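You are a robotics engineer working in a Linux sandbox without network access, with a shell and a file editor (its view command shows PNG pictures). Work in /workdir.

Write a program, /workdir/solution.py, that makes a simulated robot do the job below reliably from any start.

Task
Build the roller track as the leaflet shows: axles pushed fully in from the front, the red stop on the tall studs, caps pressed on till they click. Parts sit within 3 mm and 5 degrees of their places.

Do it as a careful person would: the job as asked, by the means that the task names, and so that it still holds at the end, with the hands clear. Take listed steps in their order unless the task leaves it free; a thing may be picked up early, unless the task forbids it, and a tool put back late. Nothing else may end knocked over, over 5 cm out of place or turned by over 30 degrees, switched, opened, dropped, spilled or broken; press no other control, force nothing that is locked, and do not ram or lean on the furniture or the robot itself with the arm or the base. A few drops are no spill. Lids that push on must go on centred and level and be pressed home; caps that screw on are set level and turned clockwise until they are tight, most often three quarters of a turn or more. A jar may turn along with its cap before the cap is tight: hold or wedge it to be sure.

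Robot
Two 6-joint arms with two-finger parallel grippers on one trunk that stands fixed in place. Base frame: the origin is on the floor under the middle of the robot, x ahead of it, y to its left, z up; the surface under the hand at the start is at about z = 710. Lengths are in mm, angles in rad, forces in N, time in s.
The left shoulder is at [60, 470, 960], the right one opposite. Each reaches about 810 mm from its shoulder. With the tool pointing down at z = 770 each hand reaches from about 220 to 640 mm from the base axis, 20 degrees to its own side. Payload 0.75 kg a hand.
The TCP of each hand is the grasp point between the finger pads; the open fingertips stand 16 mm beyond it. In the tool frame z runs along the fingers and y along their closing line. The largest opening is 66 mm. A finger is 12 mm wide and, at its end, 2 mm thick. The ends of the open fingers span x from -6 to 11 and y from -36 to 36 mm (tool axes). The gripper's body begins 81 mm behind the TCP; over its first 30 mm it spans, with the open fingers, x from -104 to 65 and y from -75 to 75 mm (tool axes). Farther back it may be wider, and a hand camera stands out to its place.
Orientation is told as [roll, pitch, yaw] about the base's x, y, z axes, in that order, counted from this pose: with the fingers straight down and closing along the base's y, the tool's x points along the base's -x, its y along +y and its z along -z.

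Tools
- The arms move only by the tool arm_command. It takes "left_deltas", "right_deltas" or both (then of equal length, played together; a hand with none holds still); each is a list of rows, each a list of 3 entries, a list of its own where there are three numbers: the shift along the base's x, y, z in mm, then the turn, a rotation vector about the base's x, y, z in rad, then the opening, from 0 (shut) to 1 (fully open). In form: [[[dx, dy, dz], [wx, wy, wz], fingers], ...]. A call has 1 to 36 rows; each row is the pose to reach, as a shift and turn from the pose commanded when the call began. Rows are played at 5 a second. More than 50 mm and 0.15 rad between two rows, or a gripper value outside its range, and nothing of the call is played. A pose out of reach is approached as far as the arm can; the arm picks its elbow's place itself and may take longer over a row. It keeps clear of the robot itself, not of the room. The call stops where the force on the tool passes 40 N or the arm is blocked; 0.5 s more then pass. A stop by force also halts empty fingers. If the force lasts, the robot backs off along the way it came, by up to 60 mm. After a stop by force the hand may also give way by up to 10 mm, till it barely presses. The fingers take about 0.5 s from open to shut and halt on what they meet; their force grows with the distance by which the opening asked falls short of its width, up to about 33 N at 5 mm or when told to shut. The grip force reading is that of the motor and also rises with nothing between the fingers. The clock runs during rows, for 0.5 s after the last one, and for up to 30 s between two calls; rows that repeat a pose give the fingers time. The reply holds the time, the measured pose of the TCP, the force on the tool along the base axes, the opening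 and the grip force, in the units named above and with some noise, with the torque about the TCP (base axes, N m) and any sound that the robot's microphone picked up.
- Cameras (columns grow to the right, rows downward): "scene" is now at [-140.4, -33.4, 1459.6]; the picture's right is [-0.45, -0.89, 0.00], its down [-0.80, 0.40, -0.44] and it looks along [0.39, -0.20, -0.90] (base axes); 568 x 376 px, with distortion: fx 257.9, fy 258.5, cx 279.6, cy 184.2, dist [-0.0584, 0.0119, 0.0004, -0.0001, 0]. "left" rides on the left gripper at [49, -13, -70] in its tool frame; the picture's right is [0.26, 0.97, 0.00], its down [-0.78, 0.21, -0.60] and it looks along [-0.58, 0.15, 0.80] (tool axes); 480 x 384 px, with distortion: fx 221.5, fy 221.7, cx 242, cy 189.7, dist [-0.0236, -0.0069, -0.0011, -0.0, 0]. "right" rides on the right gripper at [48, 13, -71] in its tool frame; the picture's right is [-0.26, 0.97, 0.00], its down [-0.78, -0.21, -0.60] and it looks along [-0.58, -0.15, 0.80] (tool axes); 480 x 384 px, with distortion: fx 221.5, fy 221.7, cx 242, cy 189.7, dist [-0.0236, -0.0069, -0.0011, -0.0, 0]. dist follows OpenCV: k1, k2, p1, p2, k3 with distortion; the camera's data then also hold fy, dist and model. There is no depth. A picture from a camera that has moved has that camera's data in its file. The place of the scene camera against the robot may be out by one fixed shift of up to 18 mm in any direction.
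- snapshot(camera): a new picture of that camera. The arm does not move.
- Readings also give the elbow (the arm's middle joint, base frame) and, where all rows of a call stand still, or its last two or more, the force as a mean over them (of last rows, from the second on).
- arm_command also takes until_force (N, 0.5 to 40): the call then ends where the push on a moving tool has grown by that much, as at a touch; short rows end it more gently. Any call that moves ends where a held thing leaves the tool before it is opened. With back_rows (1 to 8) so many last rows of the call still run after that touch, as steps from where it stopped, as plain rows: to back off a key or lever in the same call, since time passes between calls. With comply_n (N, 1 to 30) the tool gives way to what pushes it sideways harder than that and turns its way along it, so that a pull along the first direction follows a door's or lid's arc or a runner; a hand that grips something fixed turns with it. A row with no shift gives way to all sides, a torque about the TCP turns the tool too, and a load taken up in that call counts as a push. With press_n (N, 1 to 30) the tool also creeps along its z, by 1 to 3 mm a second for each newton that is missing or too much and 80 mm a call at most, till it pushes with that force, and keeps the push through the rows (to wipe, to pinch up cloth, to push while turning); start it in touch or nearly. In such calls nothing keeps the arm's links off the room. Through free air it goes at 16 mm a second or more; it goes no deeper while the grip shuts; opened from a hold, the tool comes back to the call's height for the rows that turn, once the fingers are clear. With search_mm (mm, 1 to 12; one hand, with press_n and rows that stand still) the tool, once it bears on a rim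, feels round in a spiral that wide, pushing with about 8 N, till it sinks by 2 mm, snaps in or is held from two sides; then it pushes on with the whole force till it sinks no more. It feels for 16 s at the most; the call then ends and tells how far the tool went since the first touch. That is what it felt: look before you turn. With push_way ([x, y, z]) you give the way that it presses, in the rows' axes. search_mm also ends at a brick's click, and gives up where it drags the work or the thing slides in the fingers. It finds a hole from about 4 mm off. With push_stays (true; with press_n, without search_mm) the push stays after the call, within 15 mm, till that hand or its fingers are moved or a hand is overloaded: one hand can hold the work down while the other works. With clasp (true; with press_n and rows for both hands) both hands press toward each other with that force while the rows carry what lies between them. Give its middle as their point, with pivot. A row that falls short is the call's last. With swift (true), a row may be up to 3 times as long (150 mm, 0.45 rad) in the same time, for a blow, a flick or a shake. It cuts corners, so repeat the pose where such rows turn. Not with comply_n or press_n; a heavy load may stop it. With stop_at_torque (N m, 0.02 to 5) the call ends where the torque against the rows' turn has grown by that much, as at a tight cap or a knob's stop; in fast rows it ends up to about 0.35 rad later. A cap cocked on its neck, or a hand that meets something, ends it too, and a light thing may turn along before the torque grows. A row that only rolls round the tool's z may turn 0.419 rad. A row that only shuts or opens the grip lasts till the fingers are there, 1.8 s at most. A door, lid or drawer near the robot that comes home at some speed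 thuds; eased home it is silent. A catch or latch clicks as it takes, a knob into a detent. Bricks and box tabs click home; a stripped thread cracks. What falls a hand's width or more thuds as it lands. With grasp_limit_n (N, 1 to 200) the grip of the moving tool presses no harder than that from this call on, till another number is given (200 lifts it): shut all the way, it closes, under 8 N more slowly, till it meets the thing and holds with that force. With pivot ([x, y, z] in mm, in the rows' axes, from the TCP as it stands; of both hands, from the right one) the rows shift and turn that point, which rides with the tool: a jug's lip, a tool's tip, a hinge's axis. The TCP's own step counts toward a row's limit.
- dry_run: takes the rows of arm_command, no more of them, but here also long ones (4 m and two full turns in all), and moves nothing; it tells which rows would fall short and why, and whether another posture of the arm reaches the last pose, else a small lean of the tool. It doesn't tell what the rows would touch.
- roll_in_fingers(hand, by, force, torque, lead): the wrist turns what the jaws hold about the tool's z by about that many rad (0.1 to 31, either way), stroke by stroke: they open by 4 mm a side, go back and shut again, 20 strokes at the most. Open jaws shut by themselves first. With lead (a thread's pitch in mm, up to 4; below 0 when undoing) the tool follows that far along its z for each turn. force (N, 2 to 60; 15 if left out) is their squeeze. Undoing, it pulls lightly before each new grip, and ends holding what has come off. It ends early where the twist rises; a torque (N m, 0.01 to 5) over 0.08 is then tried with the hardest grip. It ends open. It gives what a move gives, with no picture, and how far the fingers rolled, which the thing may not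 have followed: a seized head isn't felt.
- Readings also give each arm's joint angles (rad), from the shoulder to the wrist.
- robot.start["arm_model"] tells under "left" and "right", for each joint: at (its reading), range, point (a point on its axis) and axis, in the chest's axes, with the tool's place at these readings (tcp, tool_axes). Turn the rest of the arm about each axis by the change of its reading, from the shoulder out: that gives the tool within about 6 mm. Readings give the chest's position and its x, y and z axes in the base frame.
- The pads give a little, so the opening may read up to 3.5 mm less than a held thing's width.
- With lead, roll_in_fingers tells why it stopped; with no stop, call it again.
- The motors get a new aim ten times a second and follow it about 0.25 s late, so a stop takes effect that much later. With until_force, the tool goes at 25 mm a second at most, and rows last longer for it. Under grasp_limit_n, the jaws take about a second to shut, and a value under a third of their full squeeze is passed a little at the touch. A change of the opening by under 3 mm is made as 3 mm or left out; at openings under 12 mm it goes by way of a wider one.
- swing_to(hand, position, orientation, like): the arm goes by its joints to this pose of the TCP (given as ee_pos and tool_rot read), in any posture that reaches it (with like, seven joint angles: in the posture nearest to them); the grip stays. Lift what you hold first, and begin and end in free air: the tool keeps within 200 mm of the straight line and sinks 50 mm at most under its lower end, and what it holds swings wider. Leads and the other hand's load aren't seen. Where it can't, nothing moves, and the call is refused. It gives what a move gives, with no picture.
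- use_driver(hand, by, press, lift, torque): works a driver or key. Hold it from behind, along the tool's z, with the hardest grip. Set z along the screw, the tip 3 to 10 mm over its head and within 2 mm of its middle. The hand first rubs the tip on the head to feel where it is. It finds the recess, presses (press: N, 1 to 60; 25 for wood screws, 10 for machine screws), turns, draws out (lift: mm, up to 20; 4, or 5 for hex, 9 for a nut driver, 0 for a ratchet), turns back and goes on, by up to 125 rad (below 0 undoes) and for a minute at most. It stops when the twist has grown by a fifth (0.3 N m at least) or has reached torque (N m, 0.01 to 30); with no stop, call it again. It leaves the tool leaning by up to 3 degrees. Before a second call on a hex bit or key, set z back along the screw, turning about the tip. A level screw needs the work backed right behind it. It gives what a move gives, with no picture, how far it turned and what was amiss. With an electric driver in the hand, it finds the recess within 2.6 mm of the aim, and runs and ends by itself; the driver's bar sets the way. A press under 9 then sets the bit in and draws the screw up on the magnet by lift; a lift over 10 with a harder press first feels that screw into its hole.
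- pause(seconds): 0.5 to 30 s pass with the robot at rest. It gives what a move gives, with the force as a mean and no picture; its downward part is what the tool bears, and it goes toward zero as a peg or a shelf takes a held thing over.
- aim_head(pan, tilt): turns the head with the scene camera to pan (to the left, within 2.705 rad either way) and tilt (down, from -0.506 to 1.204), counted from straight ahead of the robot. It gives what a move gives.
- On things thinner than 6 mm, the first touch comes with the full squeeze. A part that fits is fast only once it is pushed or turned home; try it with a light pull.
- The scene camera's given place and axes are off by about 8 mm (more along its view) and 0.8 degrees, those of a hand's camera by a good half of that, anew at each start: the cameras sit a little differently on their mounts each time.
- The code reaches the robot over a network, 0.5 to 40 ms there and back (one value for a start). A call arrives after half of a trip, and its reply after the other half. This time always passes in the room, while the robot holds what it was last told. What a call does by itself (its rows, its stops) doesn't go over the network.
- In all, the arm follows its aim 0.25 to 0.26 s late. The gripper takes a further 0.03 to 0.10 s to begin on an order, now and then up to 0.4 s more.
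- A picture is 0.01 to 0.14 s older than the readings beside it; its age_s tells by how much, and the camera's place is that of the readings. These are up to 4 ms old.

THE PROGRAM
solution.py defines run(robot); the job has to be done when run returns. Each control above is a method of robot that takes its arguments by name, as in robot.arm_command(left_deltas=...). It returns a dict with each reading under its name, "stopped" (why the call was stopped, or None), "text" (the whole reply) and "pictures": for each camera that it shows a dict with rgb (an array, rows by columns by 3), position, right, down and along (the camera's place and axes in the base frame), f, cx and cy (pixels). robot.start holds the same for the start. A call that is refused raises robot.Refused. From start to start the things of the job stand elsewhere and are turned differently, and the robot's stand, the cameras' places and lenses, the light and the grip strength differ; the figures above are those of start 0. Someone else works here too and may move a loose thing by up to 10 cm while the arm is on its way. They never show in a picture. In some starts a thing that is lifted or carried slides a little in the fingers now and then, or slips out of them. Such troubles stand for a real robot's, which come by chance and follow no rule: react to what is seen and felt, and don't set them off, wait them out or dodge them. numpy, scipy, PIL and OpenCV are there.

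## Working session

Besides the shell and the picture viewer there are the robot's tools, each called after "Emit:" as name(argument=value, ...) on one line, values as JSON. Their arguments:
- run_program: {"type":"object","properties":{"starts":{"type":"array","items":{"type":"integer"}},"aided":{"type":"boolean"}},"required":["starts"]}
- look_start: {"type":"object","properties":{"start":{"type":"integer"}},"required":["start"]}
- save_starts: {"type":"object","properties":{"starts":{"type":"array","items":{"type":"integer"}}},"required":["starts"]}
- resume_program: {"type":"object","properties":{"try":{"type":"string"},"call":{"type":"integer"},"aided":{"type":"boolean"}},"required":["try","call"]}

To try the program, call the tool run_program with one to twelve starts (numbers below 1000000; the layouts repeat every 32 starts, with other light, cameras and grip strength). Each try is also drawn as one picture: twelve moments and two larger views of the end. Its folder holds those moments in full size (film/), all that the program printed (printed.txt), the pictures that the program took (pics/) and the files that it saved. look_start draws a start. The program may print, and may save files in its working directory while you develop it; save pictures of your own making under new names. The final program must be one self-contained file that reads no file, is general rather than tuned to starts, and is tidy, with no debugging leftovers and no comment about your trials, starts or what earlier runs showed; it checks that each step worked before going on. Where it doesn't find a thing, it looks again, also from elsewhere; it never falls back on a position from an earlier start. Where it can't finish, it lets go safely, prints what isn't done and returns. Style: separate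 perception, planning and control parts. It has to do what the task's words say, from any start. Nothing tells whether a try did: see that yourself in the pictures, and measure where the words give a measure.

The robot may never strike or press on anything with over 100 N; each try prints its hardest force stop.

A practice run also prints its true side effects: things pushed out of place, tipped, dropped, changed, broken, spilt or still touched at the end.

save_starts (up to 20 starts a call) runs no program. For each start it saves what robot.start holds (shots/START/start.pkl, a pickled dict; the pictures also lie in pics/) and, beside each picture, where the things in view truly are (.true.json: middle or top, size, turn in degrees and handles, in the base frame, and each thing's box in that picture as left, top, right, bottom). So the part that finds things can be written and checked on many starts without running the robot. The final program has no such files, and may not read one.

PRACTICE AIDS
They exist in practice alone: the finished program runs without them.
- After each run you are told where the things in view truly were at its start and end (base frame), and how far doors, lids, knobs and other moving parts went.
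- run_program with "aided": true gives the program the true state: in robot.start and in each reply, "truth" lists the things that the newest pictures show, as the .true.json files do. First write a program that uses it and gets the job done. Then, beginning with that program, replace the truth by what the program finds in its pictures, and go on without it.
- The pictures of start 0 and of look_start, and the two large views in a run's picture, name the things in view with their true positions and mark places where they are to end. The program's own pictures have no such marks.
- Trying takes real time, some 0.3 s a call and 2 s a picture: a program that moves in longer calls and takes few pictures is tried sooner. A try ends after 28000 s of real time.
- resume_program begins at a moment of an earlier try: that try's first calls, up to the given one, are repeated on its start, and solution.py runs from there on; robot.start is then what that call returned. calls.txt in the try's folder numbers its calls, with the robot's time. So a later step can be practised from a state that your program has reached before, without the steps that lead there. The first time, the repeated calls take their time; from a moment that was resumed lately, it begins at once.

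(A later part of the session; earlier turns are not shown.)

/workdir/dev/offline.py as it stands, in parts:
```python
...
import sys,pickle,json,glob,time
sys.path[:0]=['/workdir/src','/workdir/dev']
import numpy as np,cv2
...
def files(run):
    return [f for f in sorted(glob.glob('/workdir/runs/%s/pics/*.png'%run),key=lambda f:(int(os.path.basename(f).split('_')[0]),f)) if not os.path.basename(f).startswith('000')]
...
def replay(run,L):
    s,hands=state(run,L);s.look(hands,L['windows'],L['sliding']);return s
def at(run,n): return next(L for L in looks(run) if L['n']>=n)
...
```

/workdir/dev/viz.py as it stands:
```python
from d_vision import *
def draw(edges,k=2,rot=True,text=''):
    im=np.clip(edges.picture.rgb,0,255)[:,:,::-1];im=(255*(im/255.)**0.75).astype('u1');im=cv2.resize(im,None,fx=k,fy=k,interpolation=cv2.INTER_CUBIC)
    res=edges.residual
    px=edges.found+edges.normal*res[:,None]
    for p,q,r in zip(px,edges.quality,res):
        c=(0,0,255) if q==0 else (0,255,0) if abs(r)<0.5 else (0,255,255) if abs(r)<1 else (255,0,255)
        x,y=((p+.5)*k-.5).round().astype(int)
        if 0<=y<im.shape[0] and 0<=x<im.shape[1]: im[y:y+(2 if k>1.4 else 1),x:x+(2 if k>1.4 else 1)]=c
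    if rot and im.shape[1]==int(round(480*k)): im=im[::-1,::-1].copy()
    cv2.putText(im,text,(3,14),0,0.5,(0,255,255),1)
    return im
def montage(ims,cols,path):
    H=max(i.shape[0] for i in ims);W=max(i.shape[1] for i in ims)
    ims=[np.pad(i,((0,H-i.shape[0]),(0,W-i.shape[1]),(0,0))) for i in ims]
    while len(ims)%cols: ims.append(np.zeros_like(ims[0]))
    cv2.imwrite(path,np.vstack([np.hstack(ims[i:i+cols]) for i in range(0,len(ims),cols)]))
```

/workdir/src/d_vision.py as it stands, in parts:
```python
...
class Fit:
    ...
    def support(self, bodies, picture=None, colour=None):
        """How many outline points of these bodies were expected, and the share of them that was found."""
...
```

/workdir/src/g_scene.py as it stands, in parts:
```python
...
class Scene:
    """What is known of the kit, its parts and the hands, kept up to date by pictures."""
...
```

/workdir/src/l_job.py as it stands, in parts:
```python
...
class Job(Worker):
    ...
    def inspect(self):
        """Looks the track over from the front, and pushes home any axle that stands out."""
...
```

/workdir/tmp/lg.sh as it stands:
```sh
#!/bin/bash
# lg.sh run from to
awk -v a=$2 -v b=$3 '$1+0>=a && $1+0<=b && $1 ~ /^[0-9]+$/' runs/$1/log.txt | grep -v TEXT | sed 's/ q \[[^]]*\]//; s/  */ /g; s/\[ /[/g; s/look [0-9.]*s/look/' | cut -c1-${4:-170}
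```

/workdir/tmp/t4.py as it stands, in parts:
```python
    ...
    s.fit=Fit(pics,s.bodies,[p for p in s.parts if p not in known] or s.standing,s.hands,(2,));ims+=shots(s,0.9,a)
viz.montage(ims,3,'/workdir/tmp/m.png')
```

View /workdir/runs/038_start194/fit/0624.jpg

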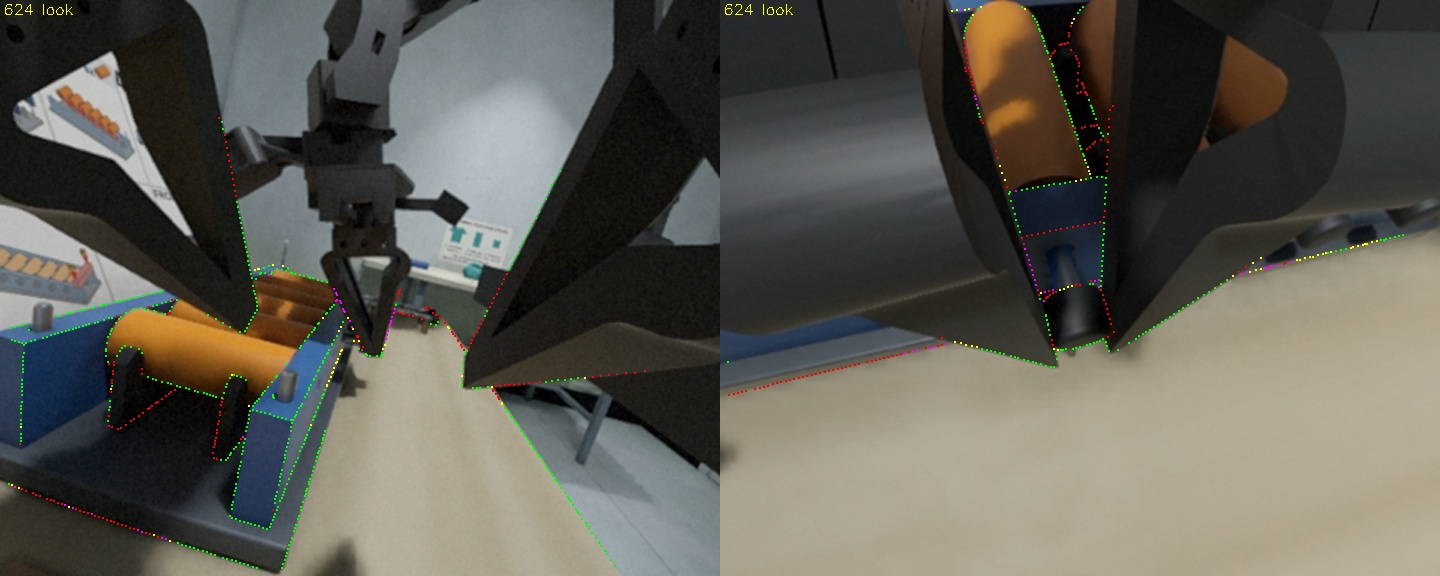

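```bash
cd /workdir && cat > tmp/two.py <<'E'
import sys;sys.path[:0]=['/workdir/dev']
from offline import *
ims=[]
for a in sys.argv[1:]:
    run,n=a.split(':');run=run.replace('s','_start');L=at(run,int(n))
    for k in range(len(L['sides'])):
        im=cv2.imread(files(run)[L['shot']+k]);im=(255*(im/255.)**0.6).astype(np.uint8);cv2.putText(im,a,(5,15),0,0.5,(255,255,255));ims.append(im)
viz.montage(ims,4 if len(ims)>6 else 2 if len(ims)<5 else 3,'/workdir/tmp/m.png')
E
python3 tmp/two.py 038s206:657 038s206:660 038s209:790 038s209:793; tmp/lg.sh 038_start206 620 660 150 | grep -E "keys|move|examined|approach" | cut -c1-110
```

```text
 620 779.9 move l 12 miss [-1.3 0.3 2.1 -0.2 -0.5 -0.2] F [0.0, 0.6, -3.8] w 66.0
 622 779.9 examined 20/0.95 [-161.6 393.1 223.9] [-112.5 0.7 -25.5]
 622 779.9 approach 48.1
 623 785.4 move l 22 miss [-0.5 1.6 -1.4 0. 0.2 0.1] F [4.4, -1.9, 1.5] w 66.0
 624 790.4 move r 21 miss [2.3 -0.4 1.1 0.2 0.1 0. ] F [-2.3, -2.8, 1.4] w 14.3
 625 797.7 move l 28 miss [1.2 -0.7 1.3 -0.3 0.1 0.3] F [-2.1, 2.3, 1.6] w 66.0
 628 798.7 move r 1 miss [2.1 0.2 0.5 0.1 0. -0.2] F [-2.3, -3.0, 1.1] w 14.3
 630 798.7 keys [1.4 -0.4 0.1 1.4 -0.3 0.2]
 631 799.6 move r 1 miss [-0. -0.1 0.4 -0. 0.2 -0.2] F [-2.8, -3.9, 1.0] w 14.3
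 633 799.6 keys [0.9 -0.6 -0.2 0.9 -0.3 -0. ]
 634 807.6 move r 36 miss [1.1 0. -0.7 0. 0. 0. ] F [-4.0, -3.7, 0.2] w 14.3
 636 807.6 keys [0.4 0.4 -0.4 0.4 0.4 -0.5]
 636 807.6 keys [-97.1 0.4 -0.4 -97.1 0.4 -0.5]
 637 808.6 move r 1 miss [0. 1.3 -1.5 0.1 -0. -0. ] F [-2.8, -4.0, 1.7] w 14.3
 639 808.6 keys [0.1 1. -1.3 0.1 1.1 -1.4]
 639 808.6 keys [-91.9 1. -1.3 -91.9 1.1 -1.4]
 640 816.6 move r 36 miss [-0.3 -0.3 -0.9 0. 0.2 0.4] F [-2.8, -2.7, 0.1] w 14.3
 642 816.6 keys [0.2 0.5 -1.7 0.2 0. -1.2]
 642 816.6 keys [-82.3 0.5 -1.7 -82.3 0. -1.2]
 643 817.8 move r 2 miss [-0.8 0.8 -0.2 -0.2 0.2 0.2] F [-3.8, -3.9, 0.4] w 14.3
 645 817.8 keys [-0.9 0.8 -0.1 -0.9 0.7 0.1]
 646 819.0 move r 2 miss [-1.5 0.1 0.2 0.2 0.1 0.3] F [-4.5, -3.5, 2.5] w 14.3
 648 819.0 keys [-1.9 0.7 -0.7 -1.9 0.4 -0.4]
 649 820.7 move r 5 miss [-2. -0. 0.5 0.2 -0. 0.4] F [-5.2, -3.5, 3.2] w 14.3
 651 820.7 keys [-1.7 0.6 -0.3 -1.7 -0.1 -0.3]
 652 821.9 move r 2 miss [-1.3 -0.1 0.1 -0.1 0.1 0.2] F [-6.6, -5.6, 4.8] w 14.3
 654 821.9 keys [-2.7 -0.8 -5.2 -2.6 -0.3 -0.3]
 654 821.9 keys [-13.7 -0.8 -5.2 -13.6 -0.3 -0.3]
 655 829.7 move r 3 miss [-2.3 -0.6 1. -0.3 0.4 0.1] F [1.9, 0.3, 1.4] w 14.3
 657 829.7 keys [-1.6 0.6 0.9 -1.6 0.5 1.8]
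 658 837.8 move r 36 miss [-6.4 0.7 3. -0.2 0.7 0.3] F [-14.8, -7.1, 12.6] w 14.3
 660 837.8 keys [-7.4 1.6 1.9 -7.4 1. 2.3]
 660 837.8 keys [-8.9 1.6 1.9 -8.9 1. 2.3]
```

View /workdir/tmp/m.png

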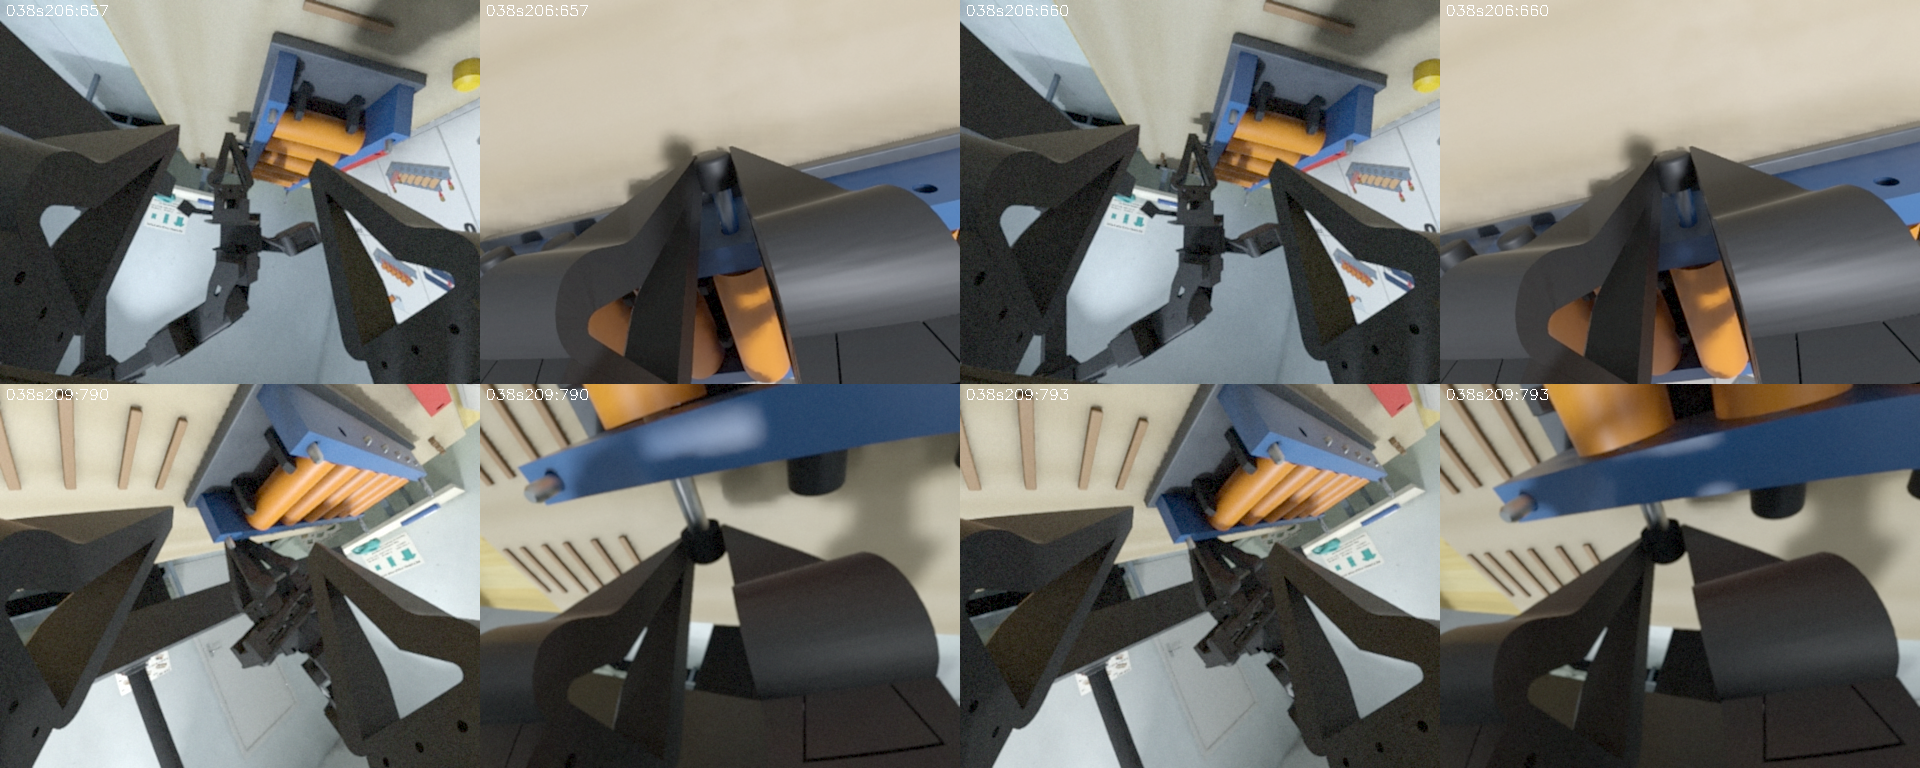

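```bash
cd /workdir && tmp/lg.sh 038_start206 606 660 200 | grep -E "look|examined|approach|fetch|reloc" | cut -c1-190 | sed -n '3,26p'; tmp/lg.sh 038_start209 760 793 200 | grep -E "move|keys"| cut -c1-110
```

```text
 610 771.1 look kit 564/0.93 r [-0. 0.2 0.1 -0. -0.1 0. ]
 612 772.2 look kit 493/0.91 r [-0.1 -0.4 0. -0.2 -0. 0.1]
 614 773.4 look kit 344/0.90 r [0.5 0.4 0.2 -0.2 -0.1 -0.1]
 616 774.2 look kit 336/0.90 r [-0.2 -0. -0.1 -0.1 -0. 0. ]
 619 776.3 look kit 353/0.89 r [0.3 -0.2 -0.5 0. -0.1 0. ] axle [0.5 -0. -1.1 0.1 -0.2 -0.4] 140/0.86
 619 776.3 approach 37.9
 622 779.9 look kit 768/0.87 l [-0.1 0.4 -1.6 -0. 0.1 -0. ] r [-0.5 -0.1 -0.1 -0. -0. -0. ] axle [0.5 0.1 -1.1 0.1 -0.6 -0.5] 162/0.85
 622 779.9 examined 20/0.95 [-161.6 393.1 223.9] [-112.5 0.7 -25.5]
 622 779.9 approach 48.1
 627 797.7 look kit 868/0.82 l [-0.7 -0.8 -0.8 0.1 -0.3 0.1] r [0.1 -0.1 -0.5 -0. -0. 0. ]
 630 798.7 look kit 878/0.83 l [-0.6 -0. -0.7 0. 0. -0. ] r [-0.8 -0.3 -0.3 0. 0.1 0.1]
 633 799.6 look kit 867/0.83 l [0. -0.1 -0. -0. -0. -0. ] r [0.9 0.1 -0.3 -0.1 -0. -0.1]
 636 807.6 look kit 842/0.84 l [0.6 0.1 0.5 -0.1 -0.1 0.1] r [-0.7 0.3 0. 0. -0. 0. ]
 639 808.6 look kit 824/0.85 l [0. 0. -0.1 -0. 0. 0. ] r [0. -0.1 0.1 -0. -0. -0. ]
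 642 816.6 look kit 814/0.83 l [-0.2 0.2 -0.2 0. 0. -0. ] r [0.5 -0.1 -0. -0.1 0.2 0. ]
 645 817.8 look kit 807/0.80 l [-0. 0.1 -0.1 -0. 0. -0. ] r [0. -0.1 0.5 -0. 0.1 -0.1]
 648 819.0 look kit 741/0.82 l [-0. 0.1 -0.3 0.1 -0. -0. ] r [-0.4 -0. -0.4 -0.1 0.1 -0.1]
 651 820.7 look kit 664/0.77 l [-0.1 0.1 -0.2 0. -0. -0. ] r [0.2 -0.7 -0.9 -0.1 0.2 0.1]
 654 821.9 look kit 735/0.78 l [-0.1 0.4 -0. -0. -0. -0.1] r [0.5 -0.3 -0.4 -0.1 0.2 0. ]
 657 829.7 look kit 732/0.73 l [-0.4 -0.5 0.4 -0. 0. -0. ] r [0.9 0.8 1.1 0.2 0.5 0. ]
 660 837.8 look kit 763/0.75 l [-0.3 -0.2 0.6 -0.1 -0.1 0. ] r [-0.9 -0.1 -0.4 0.1 -0.3 0.1]
 760 915.8 keys [0.7 0.6 0.4 0.7 0.9 0.5]
 761 916.7 move r 1 miss [2.5 0.5 0.2 0.1 -0. 0. ] F [-2.2, -2.4, 1.1] w 14.4
 763 916.7 keys [1.7 1. 0.7 1.7 0.9 0.8]
 764 924.6 move r 36 miss [-1.7 -1.2 -1.2 -0.3 0.2 0.1] F [-1.4, -1.8, 1.3] w 14.4
 766 924.6 keys [-1.4 -1. -2.2 -1.4 -1.2 -2. ]
 766 924.6 keys [-98.9 -1. -2.2 -98.9 -1.2 -2. ]
 767 925.6 move r 1 miss [-0.8 -1.3 -0.6 -0. -0. 0.2] F [-1.9, -3.5, 0.8] w 14.4
 769 925.6 keys [-1. -1. -0.7 -1. -1.2 -0.7]
 769 925.6 keys [-93. -1. -0.7 -93. -1.2 -0.7]
 770 933.5 move r 36 miss [-0.3 -1.5 -1.4 -0.2 0.1 0.1] F [-3.5, -3.9, 1.5] w 14.4
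 772 933.5 keys [-0.1 -1.4 -1.8 -0.1 -1.3 -1.7]
 772 933.5 keys [-82.6 -1.4 -1.8 -82.6 -1.3 -1.7]
 773 934.7 move r 2 miss [0.5 -1.3 -1.7 -0.1 0. 0.3] F [-3.6, -4.2, 0.7] w 14.4
 775 934.7 keys [1.2 -0.5 -1.3 1.2 -0.6 -1.6]
 776 936.0 move r 3 miss [-1. -0.5 -1.1 -0.1 -0.1 0.1] F [-3.8, -3.5, 0.3] w 14.4
 778 936.0 keys [-1.1 -0.3 -1.2 -1.1 -0.3 -1.2]
 779 938.0 move r 6 miss [-2.3 0.1 -1. -0.2 0. -0.1] F [-5.0, -4.3, 1.9] w 14.4
 781 938.0 keys [-2.8 -0.5 -1.1 -2.8 -0.4 -1. ]
 782 939.2 move r 2 miss [-3.2 -0.3 -1.2 -0.3 -0. 0.2] F [-5.5, -3.2, 1.6] w 14.4
 784 939.2 keys [-2.9 -0. -1.5 -2.9 -0.1 -1.5]
 784 939.2 keys [-13.9 -0. -1.5 -13.9 -0.1 -1.5]
 785 940.1 move r 1 miss [-3.1 -0.3 -1.7 -0.4 0.2 0.2] F [-4.7, -3.2, 0.2] w 14.4
 787 940.1 keys [-2.1 0. -1.8 -2.1 -0.1 -1.5]
 788 941.1 move r 1 miss [-0.4 0.4 -0.7 -0.1 0. -0.1] F [1.4, 3.1, -6.2] w 14.4
 790 941.1 keys [-0.8 -0.2 -1.2 -0.8 -0.1 -1.1]
 791 949.1 move r 36 miss [-3.2 0.1 -2.1 -0.3 0.2 0. ] F [-5.7, -3.1, 0.1] w 14.4
 793 949.1 keys [-3.5 0.7 -2.4 -3.5 0.5 -2. ]
 793 949.1 keys [-5. 0.7 -2.4 -5. 0.5 -2. ]
```

```bash
cd /workdir && tmp/lg.sh 038_start206 651 657 200; tmp/lg.sh 038_start206 600 619 200 | grep -E "fetch|===|close|move"; tmp/lg.sh 038_start206 680 790 200 | grep -E "approach|TROUBLE|fetch|examined|placed|home|pushed"
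```

```text
 651 820.7 look kit 664/0.77 l [-0.1 0.1 -0.2 0. -0. -0. ] r [0.2 -0.7 -0.9 -0.1 0.2 0.1]
 651 820.7 keys [-1.7 0.6 -0.3 -1.7 -0.1 -0.3]
 652 821.9 move r 2 miss [-1.3 -0.1 0.1 -0.1 0.1 0.2] F [-6.6, -5.6, 4.8] w 14.3
 654 821.9 register 0.01 222/0.73 [-1.1 0.4 3. -0. 0.1 -0. ]
 654 821.9 register 1 219/0.72 [-1.2 0.4 3.1 -0. 0.1 -0. ]
 654 821.9 register 0.003 215/0.72 [-2.9 1. 4.8 -0. 0. -0. ]
 654 821.9 register 0.03 256/0.38 [1.1 3.1 10.2 -0. 0.1 -0. ]
 654 821.9 register 0 219/0.64 [-4.5 -40. 6.7 0. 0. 0. ]
 654 821.9 register right True [0.8 -10.7 4. -0.7 4.7 -5. ] 6.1s
 654 821.9 look kit 735/0.78 l [-0.1 0.4 -0. -0. -0. -0.1] r [0.5 -0.3 -0.4 -0.1 0.2 0. ]
 654 821.9 keys [-2.7 -0.8 -5.2 -2.6 -0.3 -0.3]
 654 821.9 keys [-13.7 -0.8 -5.2 -13.6 -0.3 -0.3]
 655 829.7 move r 3 miss [-2.3 -0.6 1. -0.3 0.4 0.1] F [1.9, 0.3, 1.4] w 14.3
 657 829.7 look kit 732/0.73 l [-0.4 -0.5 0.4 -0. 0. -0. ] r [0.9 0.8 1.1 0.2 0.5 0. ]
 657 829.7 keys [-1.6 0.6 0.9 -1.6 0.5 1.8]
 602 761.5 move r 5 miss [-2.2 0.2 -1.8 0. 0.1 0. ] F [-6.8, -3.4, 2.0] w 0.0
 603 762.4 move r 2 miss [-4. 0.6 -2.2 -0.2 0.4 0.2] F [-10.2, -3.7, 2.4] w 0.0
 604 763.3 move r 2 miss [1.1 1.6 -0.5 0.2 -0.1 -0.1] F [2.7, 4.3, -3.9] w 0.0
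 608 765.8 === step 13 axle [21.]
 608 765.8 fetch 4.5 right [-114. -265.5 11.7] None
 609 771.1 move r 18 miss [0.2 0.5 -0. 0.1 0.1 0.1] F [1.3, 0.6, 2.1] w 65.8
 611 772.2 move r 2 miss [0.5 1.2 -0.1 0. -0. -0.2] F [1.5, 0.1, 2.3] w 65.8
 613 773.4 move r 3 miss [0.8 -0.1 -0.6 -0.1 0.1 0.1] F [1.8, -0.9, 2.6] w 27.8
 614 773.4 close 133/0.83 [3. 0.4 5. ]
 615 774.2 move r 1 miss [1.4 0.4 -0.2 -0. 0. -0.1] F [1.0, 1.0, 2.9] w 27.8
 616 774.2 close 134/0.87 [1.3 0.4 -0.6]
 618 776.3 move r 3 miss [-0.2 -1. -1.4 0. 0.3 -0.2] F [2.8, 0.4, -3.9] w 14.3
 695 921.1 TROUBLE 0 the axle would not go in
 695 921.1 approach inf
 695 921.1 approach 74.7
 711 949.1 TROUBLE 1 the axle needs another grip
 711 949.1 fetch 6.2 right [38.7 -215.1 11.6] None
 722 961.8 approach 12.2
 725 965.8 examined 17/0.65 [-256.9 258.5 97.4] [-115.7 0.1 -23.1]
 725 965.8 approach 10.8
 765 1027.2 placed axle 55/0.87 [1.3 0.6]
 773 1035.2 pushed [-2.1 -0.2 -1.1] [4.5 5.1 -3.1]
 774 1035.9 pushed [-2.1 0.6 -2.4] [6.8 3.3 -2.1]
 778 1038.0 home 47/0.68 [0.8 -0.3 -0.6]
 779 1039.3 fetch 4.5 right [-113.9 -315.8 11.6] None
 790 1050.8 approach 4.8
```

```bash
cd /workdir && for r in runs/03[028]_start*; do [ -f $r/log.txt ] && awk -v r=${r#runs/} '/=== step 1 /{on=1} on && / register (left|right) /{n++; if($5=="True"){t++; s=s" "$1$4}} END{print r, n+0, t+0, s}' $r/log.txt; done | cut -c1-200; cat src/f_hand.py | sed -n 1,72p
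```

```text
030_start115 3 1  884right
030_start141 34 5  498right 893left 893right 1080right 1137right
030_start35 5 4  536right 710right 847right 1164right
030_start73 0 0 
030_start78 0 0 
030_start85 1 1  714right
030_start96 1 0 
030_start99 12 0 
032_start115 0 0 
032_start14 37 1  176right
038_start194 11 6  547right 624right 633right 636right 642right 651right
038_start200 0 0 
038_start202 3 1  600right
038_start205 5 2  476right 509right
038_start206 18 3  654right 706right 978right
038_start209 2 2  381right 1107right
038_start211 28 5  27right 29right 99right 383right 1014right
038_start213 1 1  612right
from e_chain import *


class Hand(Frame):
    """Where a hand truly is in the kit's frame: what its joints read, put right by errors that pictures pin down.

    The errors are the pose of the arm's stand, the joints' zeros, their sag under load, the seat of the gripper,
    and a rest that wanders as the arm moves.
    """

    STAND, ZEROS, SAG, SEAT, WANDER = slice(0, 6), slice(6, 12), slice(12, 18), slice(18, 21), slice(21, 27)
    WANDERING = spread(0.6, 0.2)

    def __init__(self, side, start):
        joints = np.diag(np.r_[12, 8, 15, 35, 35, 40, 0.1, 0.5, 1.5, 4, 4, 0.1] ** 2 * 1e-6)
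        cov = block_diag(spread((20, 20, 12), (0.3, 0.3, 1.2)), joints, np.diag([0.5, 0.5, 4]), self.WANDERING)
        super().__init__(np.eye(4), cov, solids=hand_solids() + [camera_solid()])
        self.prior = cov.copy()
        self.side, self.chain = side, Chain(start["arm_model"][side], np.array(start["chest position"]))
        self.base, self.errors, self.q, self.gain = np.eye(4), np.zeros(len(cov)), None, np.ones(3)
        self.fingers = [Frame(np.eye(4), None, self, finger_solids(sign)) for sign in (-1, 1)]
        self.read(start)
        self.lens = start["pictures"][side]
        self.camera = Frame(inv(self.local) @ camera_pose(self.lens), spread(5, 0.4), self)

    @property
    def bodies(self):
        return [self] + self.fingers

    @property
    def stand(self):
        """The base frame as this arm has it, in the kit's frame."""
        return nudged(np.eye(4), self.errors[self.STAND]) @ self.base

    def read(self, reply):
        q = np.array(reply[self.side + "_joint angles"])[JOINTS]
        if self.q is not None:
            kept = np.ones(len(self.cov))
            kept[self.WANDER] = share = np.exp(-np.abs(q - self.q).sum() / 0.6)
            self.errors, self.cov = self.errors * kept, self.cov * np.outer(kept, kept)
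            self.cov[self.WANDER, self.WANDER] += (1 - share ** 2) * self.WANDERING
        self.set(q, reply[self.side + "_grip_width"])

    def set(self, q, opening):
        self.q, self.opening, self.local = q, opening, self.place(q)
        for finger, sign in zip(self.fingers, (-1, 1)):
            finger.local = pose(sign * opening / 2 * Y)

    def true_angles(self, q):
        return q + self.errors[self.ZEROS] + self.errors[self.SAG] * self.chain.loads(q)

    def place(self, q):
        """The tool's pose where the joints read q."""
        tool = self.stand @ self.chain.pose(self.true_angles(q)) @ pose(self.errors[self.SEAT])
        return nudged(tool, self.errors[self.WANDER])

    def posture(self, tool):
        """What the joints read with the tool at this pose; None out of reach."""
        tool = inv(self.stand) @ nudged(tool, -self.errors[self.WANDER]) @ pose(-self.errors[self.SEAT])
        q = self.chain.solve(tool)
        return None if q is None else 2 * q - self.true_angles(q)

    def freedom(self):
        stand = np.eye(6)
        stand[:3, 3:] = np.cross(self.local[:3, 3], np.eye(3))
        joints = np.kron(np.eye(2), self.stand[:3, :3]) @ self.chain.jacobian(self.true_angles(self.q))
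        seat = np.vstack([self.local[:3, :3], np.zeros((3, 3))])
        return self, np.hstack([stand, joints, joints * self.chain.loads(self.q), seat, np.eye(6)])

    def nudge(self, step):
        self.errors = self.errors + step
        self.local = self.place(self.q)
```

```bash
cd /workdir && cat > tmp/t9.py <<'E'
import sys;sys.path[:0]=['/workdir/dev']
from offline import *
import inspect,offline
print([n for n in dir(offline) if n in('looks','at','replay','state','files','checkpoint','shots')]);print(inspect.getsource(replay));print(inspect.getsource(state))
E
python3 tmp/t9.py; for a in 211:27 211:29 211:99 211:383 209:1107 206:978 202:600; do s=${a%:*}; n=${a#*:}; echo "-- $a"; tmp/lg.sh 038_start$s $((n-2)) $((n+3)) 170 | grep -E "look|register (0.01|right)|===|TROUBLE|target"; done
```

```text
['at', 'checkpoint', 'files', 'looks', 'replay', 'shots', 'state']
def replay(run,L):
    s,hands=state(run,L);s.look(hands,L['windows'],L['sliding']);return s

def state(run,L):
    if run not in _c: _c.clear();r=Fake(run);_c[run]=r,Scene(r)
    r,s=_c[run];r.at=L['shot']
    for h,(e,c,q,o,b,cam,g) in zip(s.hands,L['hands']):
        h.errors,h.cov,h.base,h.gain=e.copy(),c.copy(),b,g;h.camera.local=cam;h.set(q,o)
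    s.parts=[]
    for name,local,cov,par,seat in L['parts']:
        p=Part(KIND[name],local,cov);p.built=seat is not None and seat is not False;p.parent=par and s.hands[SIDES.index(par)];s.parts.append(p)
    return s,[s.hands[SIDES.index(x)] for x in L['sides']]

-- 211:27
 25 58.3 look kit 480/0.75 r [-0.4 -0.1 -0.3 -0.1 0. 0. ]
 25 58.3 target rail 247/0.64 [-0.5 3.5 -2.9]
 27 59.5 register 0.01 438/0.15 [10.5 -3.7 10.4 0.1 -0.1 -0. ]
 27 59.5 register right True [10.9 -9.4 0.7 -2.5 9.5 1.1] 5.3s
 27 59.5 look kit 304/0.69 r [0. 0.1 0. -0. 0.1 -0. ]
 29 66.8 register 0.01 297/0.66 [-4.3 15.1 27.8 0. -0. 0. ]
 29 66.8 register right True [7.7 1.5 22.1 -2.1 8.1 1. ] 5.8s
 29 66.8 look kit 293/0.66 r [0. 0. 0. 0. 0. 0.]
-- 211:29
 27 59.5 register 0.01 438/0.15 [10.5 -3.7 10.4 0.1 -0.1 -0. ]
 27 59.5 register right True [10.9 -9.4 0.7 -2.5 9.5 1.1] 5.3s
 27 59.5 look kit 304/0.69 r [0. 0.1 0. -0. 0.1 -0. ]
 29 66.8 register 0.01 297/0.66 [-4.3 15.1 27.8 0. -0. 0. ]
 29 66.8 register right True [7.7 1.5 22.1 -2.1 8.1 1. ] 5.8s
 29 66.8 look kit 293/0.66 r [0. 0. 0. 0. 0. 0.]
 32 74.9 register 0.01 250/0.47 [5.1 8.3 -21.7 0. -0.1 0. ]
 32 74.9 register right False [8.5 -0.6 21. -2.7 7.9 0.8] 5.2s
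 32 74.9 look kit 427/0.34 r [0.5 1.3 0.5 0.2 -0. 0.1] rail [1.8 -0.7 0.4 0.7 2.9 -0.6] 203/0.23
-- 211:99
 97 277.1 register 0.01 853/0.39 [-17.2 -11.2 -8.7 0. -0.1 -0. ]
 97 277.1 register right False [9.1 11.9 18.5 0.1 6.7 -0.5] 5.8s
 97 277.1 look kit 810/0.27 r [0.2 -2.2 -7.6 -0.5 0.2 0.1]
 97 277.1 TROUBLE 0 the rail did not stay in its place
 99 291.3 register 0.01 593/0.62 [-9. -20.6 -17.2 -0. -0.1 -0. ]
 99 291.3 register right True [2.6 -4.8 3.1 0.5 2.1 0.2] 6.0s
 99 291.3 look kit 612/0.68 r [0.1 0.2 -0.2 0. -0. 0. ]
 99 291.3 target rail 96/0.88 [-5.6 -2.1 -0. ]
 101 298.5 look kit 584/0.56 r [0.6 -0.3 -1.3 -0. -0.1 -0.2]
 101 298.5 target rail 107/0.69 [-5.7 -1.9 -0.1]
-- 211:383
 381 564.8 register 0.01 378/0.63 [2.6 0.7 2.6 -0. 0. 0. ]
 381 564.8 register right False [1.8 -5.7 0.3 -0.9 1.4 -0.2] 5.5s
 381 564.8 look kit 418/0.49 r [0.1 -0.4 -0.3 -0.2 -0.5 -0. ]
 383 571.4 register 0.01 298/0.72 [2.7 0.8 2.1 -0. 0. 0. ]
 383 571.4 register right True [4.4 -5.2 2.5 -1.4 2.3 -0.2] 6.1s
 383 571.4 look kit 297/0.71 r [-0. 0.1 0. -0. 0. 0. ]
 386 580.9 TROUBLE 0 the fingers missed the rail
-- 209:1107
1107 1333.8 register 0.01 157/0.59 [0.1 0.2 -1.9 -0. 0. -0. ]
1107 1333.8 register right True [1.3 -1.5 -1.4 -0.1 -1.1 -4.2] 5.4s
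1107 1333.8 look kit 199/0.65 r [-0. -0. -0. -0. -0. 0.] cap [-1. -0.4 1.1 0.8 -1.4 0.1] 41/0.90
-- 206:978
 978 1326.1 register 0.01 598/0.70 [-0.2 0.5 -1. 0. -0. -0. ]
 978 1326.1 register right True [-0.9 -12.6 -0.6 1.7 -0.3 -4.4] 5.3s
 978 1326.1 look kit 1430/0.79 l [0.1 -0.1 0.6 -0. -0. -0. ] r [0.1 -0.2 0.1 0. 0.1 0. ] stop [0.1 0. -0.4 0.3 0.2 0.1] 232/0.94
 981 1333.8 look kit 1412/0.80 l [-0. 0. -0. 0. -0. -0.] r [-0. -0.4 0.5 -0.1 0. -0. ] stop [0. 0. -0.1 0.1 0.2 0. ] 233/0.94
-- 202:600
 600 706.9 register 0.01 376/0.73 [-1.4 1.4 1.1 -0. 0. -0. ]
 600 706.9 register right True [-2. -8.5 3.5 0.7 0.3 -2.3] 6.3s
 600 706.9 look kit 1015/0.69 l [0. 0. 0.3 -0. -0. -0. ] r [0.5 -0.8 -0.4 0.1 -0.1 0.2]
 603 714.6 look kit 1003/0.84 l [-0.1 0.5 -0.9 0. 0.1 0. ] r [0. -0.4 0. -0. -0. -0.1]
```

```bash
cd /workdir && cat > tmp/t9.py <<'E'
import sys;sys.path[:0]=['/workdir/dev']
from offline import *
Scene.reorient=lambda *a:None
ims=[]
for a in sys.argv[1:]:
    run,n=a.split(':');run=run.replace('s','_start');s=replay(run,at(run,int(n)))
    for e,p in zip(s.fit.edges,s.pictures):
        sup=s.fit.support(s.standing,p);print(a,'%d/%.2f'%sup)
        if sup[1]<0.6: ims.append(viz.draw(e,1.0,text=a))
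viz.montage(ims,3,'/workdir/tmp/m.png')
E
python3 tmp/t9.py 038s211:27 038s211:383 038s209:1107 038s206:654 038s194:624 038s202:600; cat src/d_vision.py | sed -n 1,250p
```

```text
038s211:27 333/0.01
038s211:383 364/0.46
038s209:1107 198/0.46
038s206:654 471/0.83
038s206:654 219/0.41
038s194:624 497/0.77
038s194:624 249/0.38
038s202:600 484/0.82
038s202:600 379/0.45
from c_model import *

BOARD_RGB = np.array([160.0, 150.0, 125.0])
# Each colour as mean and spread of (log red/green, log blue/green, log brightness), with the board as BOARD_RGB.
COLOURS = {
    "board": ((0.07, -0.17, 4.35), (0.055, 0.065, 0.55)),
    "plate": ((-0.09, 0.09, 4.15), (0.05, 0.06, 0.4)),
    "black": ((-0.02, 0.0, 3.2), (0.1, 0.12, 0.45)),
    "finger": ((0.08, -0.1, 3.3), (0.18, 0.2, 0.35)),
    "hole": ((0.0, 0.1, 2.9), (0.6, 0.6, 0.5)),
    "steel": ((0.0, 0.02, 4.65), (0.13, 0.15, 0.5)),
    "blue": ((-0.33, 0.36, 4.2), (0.16, 0.15, 0.5)),
    "orange": ((0.57, -1.0, 4.6), (0.11, 0.3, 0.4)),
    "red": ((1.15, -0.15, 4.15), (0.22, 0.13, 0.4)),
    "yellow": ((0.15, -1.35, 4.5), (0.06, 0.25, 0.45)),
    "wood": ((0.3, -0.35, 4.1), (0.13, 0.15, 0.5)),
}
NAMES = list(COLOURS) + ["other"]
OTHER, STEEL = NAMES.index("other"), NAMES.index("steel")
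MEANS, SPREADS = (np.array([c[k] for c in COLOURS.values()] + [(9, 9, 9)], np.float32) for k in (0, 1))


def likeness(rgb, colour, tolerance=1.0, shade=False):
    """From 0 to 1, how well pixels suit a colour, given by its index. In the shade a colour is darker and duller."""
    logs, light = np.log(np.maximum(rgb, 0) + 8), np.log(rgb.mean(-1, keepdims=True) + 8)
    means, spreads = MEANS[colour], SPREADS[colour]
    vivid, grain, dark = (np.clip((light - 2.1) / 1.5, 0, 1), 2.9 * np.exp(-light), 2.2) if shade else (1, 0, 1)
    hue = (logs[..., ::2] - logs[..., 1:2] - vivid * means[..., :2]) ** 2 / (spreads[..., :2] ** 2 + grain ** 2)
    light = (light[..., 0] - means[..., 2]) / spreads[..., 2]
    return 1 / (1 + ((hue.sum(-1) + np.maximum(light, -light / dark) ** 2) / (3 * tolerance) ** 2) ** 3)


def camera_pose(data):
    axes = np.array([data["right"], data["down"], data["along"]]).T
    return pose(data["position"], Rotation.from_matrix(axes).as_matrix())


class Picture:
    """One picture with its lens, taken from a frame with x to the right, y down and z along the view."""

    def __init__(self, data, frame, gain=(1, 1, 1)):
        self.frame, self.gain = frame, np.array(gain, np.float32)
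        self.focal = np.array([data["f"], data.get("fy", data["f"])])
        self.centre = np.array([data["cx"], data["cy"]])
        self.dist = np.array(data.get("dist", np.zeros(5)), float)
        self.raw = np.asarray(data["rgb"], np.float32)
        self.rgb = self.raw * self.gain
        self.size, self.frozen = np.array(self.raw.shape[1::-1]), {}

    def kept(self, bodies):
        """A copy that stays fit for use after the camera and these bodies have moved on."""
        picture = copy(self)
        picture.frame = Frame(self.frame.world)
        picture.frozen = {body: Frame(body.world, solids=body.solids) for body in bodies}
        return picture

    @property
    def eye(self):
        return self.frame.world[:3, 3]

    def _bent(self, xy):
        k1, k2, p1, p2, k3 = self.dist
        x, y = xy[:, 0], xy[:, 1]
        r2 = np.minimum(x * x + y * y, 3.0)
        radial = 1 + r2 * (k1 + r2 * (k2 + r2 * k3))
        return np.c_[x * radial + 2 * p1 * x * y + p2 * (r2 + 2 * x * x),
                     y * radial + 2 * p2 * x * y + p1 * (r2 + 2 * y * y)]

    def project(self, points):
        """Pixels of points; those behind the camera land far outside."""
        local = apply(inv(self.frame.world), points)
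        pixels = self._bent(local[:, :2] / np.maximum(local[:, 2:], 1e-3)) * self.focal + self.centre
        return np.where(local[:, 2:] > 5, np.clip(pixels, -1e4, 1e4), -1e4)

    def rays(self, pixels):
        """Unit rays through pixels."""
        bent = (np.asarray(pixels, float) - self.centre) / self.focal
        xy = bent.copy()
        for _ in range(5):
            xy += bent - self._bent(xy)
        rays = np.c_[xy, np.ones(len(xy))] @ self.frame.world[:3, :3].T
        return rays / np.linalg.norm(rays, axis=1, keepdims=True)

    def inside(self, pixels, margin=3):
        return ((pixels >= margin) & (pixels <= self.size - 1 - margin)).all(-1)

    def sample(self, pixels):
        maps = (np.atleast_2d(pixels[..., k]).astype(np.float32) for k in (0, 1))
        values = cv2.remap(self.rgb, *maps, cv2.INTER_LINEAR, None, cv2.BORDER_REPLICATE)
        return values if pixels.ndim > 2 else values[0]

    def cast(self, pixels, bodies):
        """For each pixel: distance, body index and colour index of what the model shows there."""
        rays, eye = self.rays(pixels), self.eye
        depth, owner, colour = np.full(len(rays), np.inf), np.full(len(rays), -1), np.full(len(rays), OTHER)
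        for k, body in enumerate(self.frozen.get(body, body) for body in bodies):
            to_body = inv(body.world)
            local_eye, local_rays = apply(to_body, eye), rays @ to_body[:3, :3].T
            for solid in body.solids:
                at, distance = solid.hit(local_eye, local_rays)
                if len(at):
                    at, distance = at[distance < depth[at]], distance[distance < depth[at]]
                    depth[at], owner[at], colour[at] = distance, k, NAMES.index(solid.colour)
        return depth, owner, colour

    def grid(self, step):
        return np.mgrid[step // 2:self.size[1]:step, step // 2:self.size[0]:step].reshape(2, -1).T[:, ::-1] * 1.0

    def balance(self, bodies):
        """Scales the colours so that the lit board looks like BOARD_RGB."""
        pixels = self.grid(8)
        seen = self.sample(pixels)[self.cast(pixels, bodies)[2] == NAMES.index("board")]
        ratio = np.log((seen[:, 0] + 8) / (seen[:, 2] + 8))
        seen = seen[(np.abs(ratio - 0.25) < 0.3) & (seen.min(1) > 35)]
        if len(seen) > 30:
            brightness = seen.mean(1)
            change = BOARD_RGB / (np.median(seen / brightness[:, None], axis=0) * np.percentile(brightness, 75))
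            self.gain = (self.gain * change).astype(np.float32)
            self.rgb = self.raw * self.gain


class Marks:
    """Points that should show a colour or, with a weight below zero, should not."""

    def __init__(self, *groups):
        """Each group is (points, name of the colour, weight of the whole group)."""
        self.points = np.vstack([points for points, _, _ in groups])
        self.colours = np.concatenate([[NAMES.index(name)] * len(points) for points, name, _ in groups])
        self.weights = np.concatenate([[weight / len(points)] * len(points) for points, _, weight in groups])

    def score(self, maps, clouds):
        return sum(colour_map.votes(clouds, self.colours) @ self.weights for colour_map in maps)

    def best_pose(self, maps, poses, cov, rounds=5):
        """Of the poses, the one that suits the maps best, bettered by a step within cov in its axes; and its score."""
        scores = [self.score(maps, self.points @ t[:, :3, :3].transpose(0, 2, 1) + t[:, None, :3, 3])
                  for t in np.array_split(poses, len(poses) * len(self.points) // 200000 + 1)]
        t = poses[np.concatenate(scores).argmax()]
        step, best = best_step(lambda steps: self.score(maps, moved(apply(t, self.points), steps, t[:3, 3])),
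                               in_axes(t, cov), rounds=rounds)
        return nudged(t, step), best


class ColourMap:
    """Tells how well a picture suits coloured points, leaving out what the given bodies hide or explain."""

    STEP = 4

    def __init__(self, picture, bodies, colours, blur=0.7, tolerance=1.0):
        self.picture = picture
        shape = (picture.size[::-1] + self.STEP // 2 - 1) // self.STEP
        depth, _, shown = (v.reshape(shape) for v in picture.cast(picture.grid(self.STEP), bodies))
        self.depth = cv2.erode(np.minimum(depth, 1e4), np.ones((2, 2)))
        shown = cv2.resize(shown.astype(np.uint8), tuple(picture.size), interpolation=cv2.INTER_NEAREST)
        self.maps = np.zeros(picture.rgb.shape[:2] + (len(NAMES),), np.float32)
        smooth = cv2.GaussianBlur(picture.rgb, (0, 0), 0.6)
        board, plate = (likeness(smooth, NAMES.index(name)) for name in ("board", "plate"))
        for colour in np.unique(colours):
            rival = {"board": 0, "blue": plate / 2}.get(NAMES[colour], board)
            suits = likeness(smooth, colour, tolerance) * (1 - rival)
            explained = cv2.dilate((shown == colour).astype(np.uint8), np.ones((3, 3))) > 0
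            self.maps[..., colour] = cv2.GaussianBlur(np.where(explained, 0, 2 * suits - 1), (0, 0), blur)

    def votes(self, points, colours):
        """For points (..., 3): from -1 (another colour) over 0 (not seen) to 1 (their colour)."""
        flat = points.reshape(-1, 3)
        pixels = self.picture.project(flat)
        column, row = np.clip(pixels.round(), 0, self.picture.size - 1).astype(int).T
        depth = self.depth[np.minimum(row // self.STEP, len(self.depth) - 1),
                           np.minimum(column // self.STEP, self.depth.shape[1] - 1)]
        seen = self.picture.inside(pixels, 0) & (np.linalg.norm(flat - self.picture.eye, axis=1) < depth + 12)
        colours = np.broadcast_to(colours, points.shape[:-1]).ravel()
        return (self.maps[row, column, colours] * seen).reshape(points.shape[:-1])


def moved(points, steps, origin):
    """The points after each of many steps, which turn about the origin."""
    turned_points = Rotation.from_rotvec(steps[:, 3:]).as_matrix() @ (points - origin).T
    return turned_points.transpose(0, 2, 1) + origin + steps[:, None, :3]


def best_step(score, cov, count=400, rounds=5):
    """The step with the highest score, sought at random in a cloud that starts as cov and shrinks."""
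    random, mean = np.random.default_rng(0), np.zeros(len(cov))
    for k in range(rounds):
        steps = np.vstack([mean, random.multivariate_normal(mean, cov, count, method="eigh")])
        scores = score(steps)
        elite = steps[np.argsort(-scores)[:count // 16]]
        mean, cov = elite[:count // 50].mean(0), np.cov(elite.T) + 0.1 * cov
    return elite[0], scores.max()


def slopes(points, ways, bodies, owners, reference, estimates):
    """How far each point, fixed in its body, moves along its way against the reference per step of the estimates."""
    lineages, columns = [body.lineage for body in bodies], []
    for frame, derivative in (estimate.freedom() for estimate in estimates):
        sign = np.array([frame in line for line in lineages], float)[owners] - (frame in reference.lineage)
        at, column = np.flatnonzero(sign), np.zeros((len(points), derivative.shape[1]))
        if len(at):
            axes = frame.parent.world[:3, :3] if frame.parent else np.eye(3)
            lever = np.cross(points[at] - frame.world[:3, 3], ways[at])
            column[at] = np.c_[ways[at] @ axes, lever @ axes] * sign[at, None] @ derivative
        columns.append(column)
    return np.hstack(columns)


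class Edges:
    """Points on the outlines that the model shows in one picture, to be matched to the colour edges near them."""

    def __init__(self, picture, bodies, traced):
        self.picture, self.bodies = picture, bodies
        rows = self._outlines(traced)
        pixels = picture.project(rows[:, 3:6])
        cells = (pixels // 3) @ [1, 1000] + 1e6 * (rows[:, 12] * 16 + rows[:, 13])
        keep = np.unique(cells, return_index=True)[1]
        keep = keep[picture.inside(pixels[keep], 4)]
        rows, pixels = rows[keep], pixels[keep]
        along = picture.project(rows[:, 3:6] + 0.2 * rows[:, 6:9]) - pixels
        normal = along[:, ::-1] * [1, -1] / np.maximum(np.linalg.norm(along, axis=1, keepdims=True), 1e-9)
        out = picture.project(rows[:, 3:6] + 0.2 * rows[:, 9:12]) - pixels
        normal *= np.where((normal * out).sum(1, keepdims=True) < 0, -1, 1)
        probes = np.vstack([pixels + step * normal for step in (-0.3, -1.8, 0.3, 1.8)])
        depth, owner, colour = (v.reshape(4, -1) for v in picture.cast(probes, bodies))
        distance, crease = np.linalg.norm(rows[:, 3:6] - picture.eye, axis=1), rows[:, 14] > 0
        good = (owner[0] == rows[:, 12]) & (colour[0] == rows[:, 13]) & (colour[1] == colour[0])
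        good &= (colour[2] == colour[3]) & (depth[0] > distance - 8) & (depth[2] > distance - 8)
        shaded = np.isin(colour[0], [NAMES.index("blue"), NAMES.index("red")])
        good &= np.where(crease, (colour[2] == colour[0]) & shaded, colour[2] != colour[0])
        good &= (colour[0] != STEEL) | (colour[2] == NAMES.index("board"))
        self.local, self.owner, self.crease = rows[good, :3], owner[0, good], crease[good]
        self.pixels, self.normal, self.found = pixels[good], normal[good], pixels[good]
        self.inner, self.outer = colour[0, good], colour[2, good]
        self.upward = rows[good, 11] / np.linalg.norm(rows[good, 9:12], axis=1)
        self.scale = picture.focal[0] / (picture.frame.world[:3, 2] @ (rows[good, 3:6] - picture.eye).T)
        self.quality, self.residual = np.ones(good.sum()), np.zeros(good.sum())

    def _outlines(self, traced):
        """One row for each point: place in its body, place, tangent, outward way, body, colour, is a crease."""
        rows = [np.zeros((0, 15))]
        for body in traced:
            t = body.world
            local_eye = apply(inv(t), self.picture.eye)
            for solid in (solid for solid in body.solids if solid.traced):
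                seen, crease = solid.outline(local_eye)
                points = solid.points[seen]
                tags = np.tile([self.bodies.index(body), NAMES.index(solid.colour)], (len(seen), 1))
                rows.append(np.c_[points, apply(t, points), solid.tangents[seen] @ t[:3, :3].T,
                                  solid.outward[seen] @ t[:3, :3].T, tags, crease])
        return np.vstack(rows)
```

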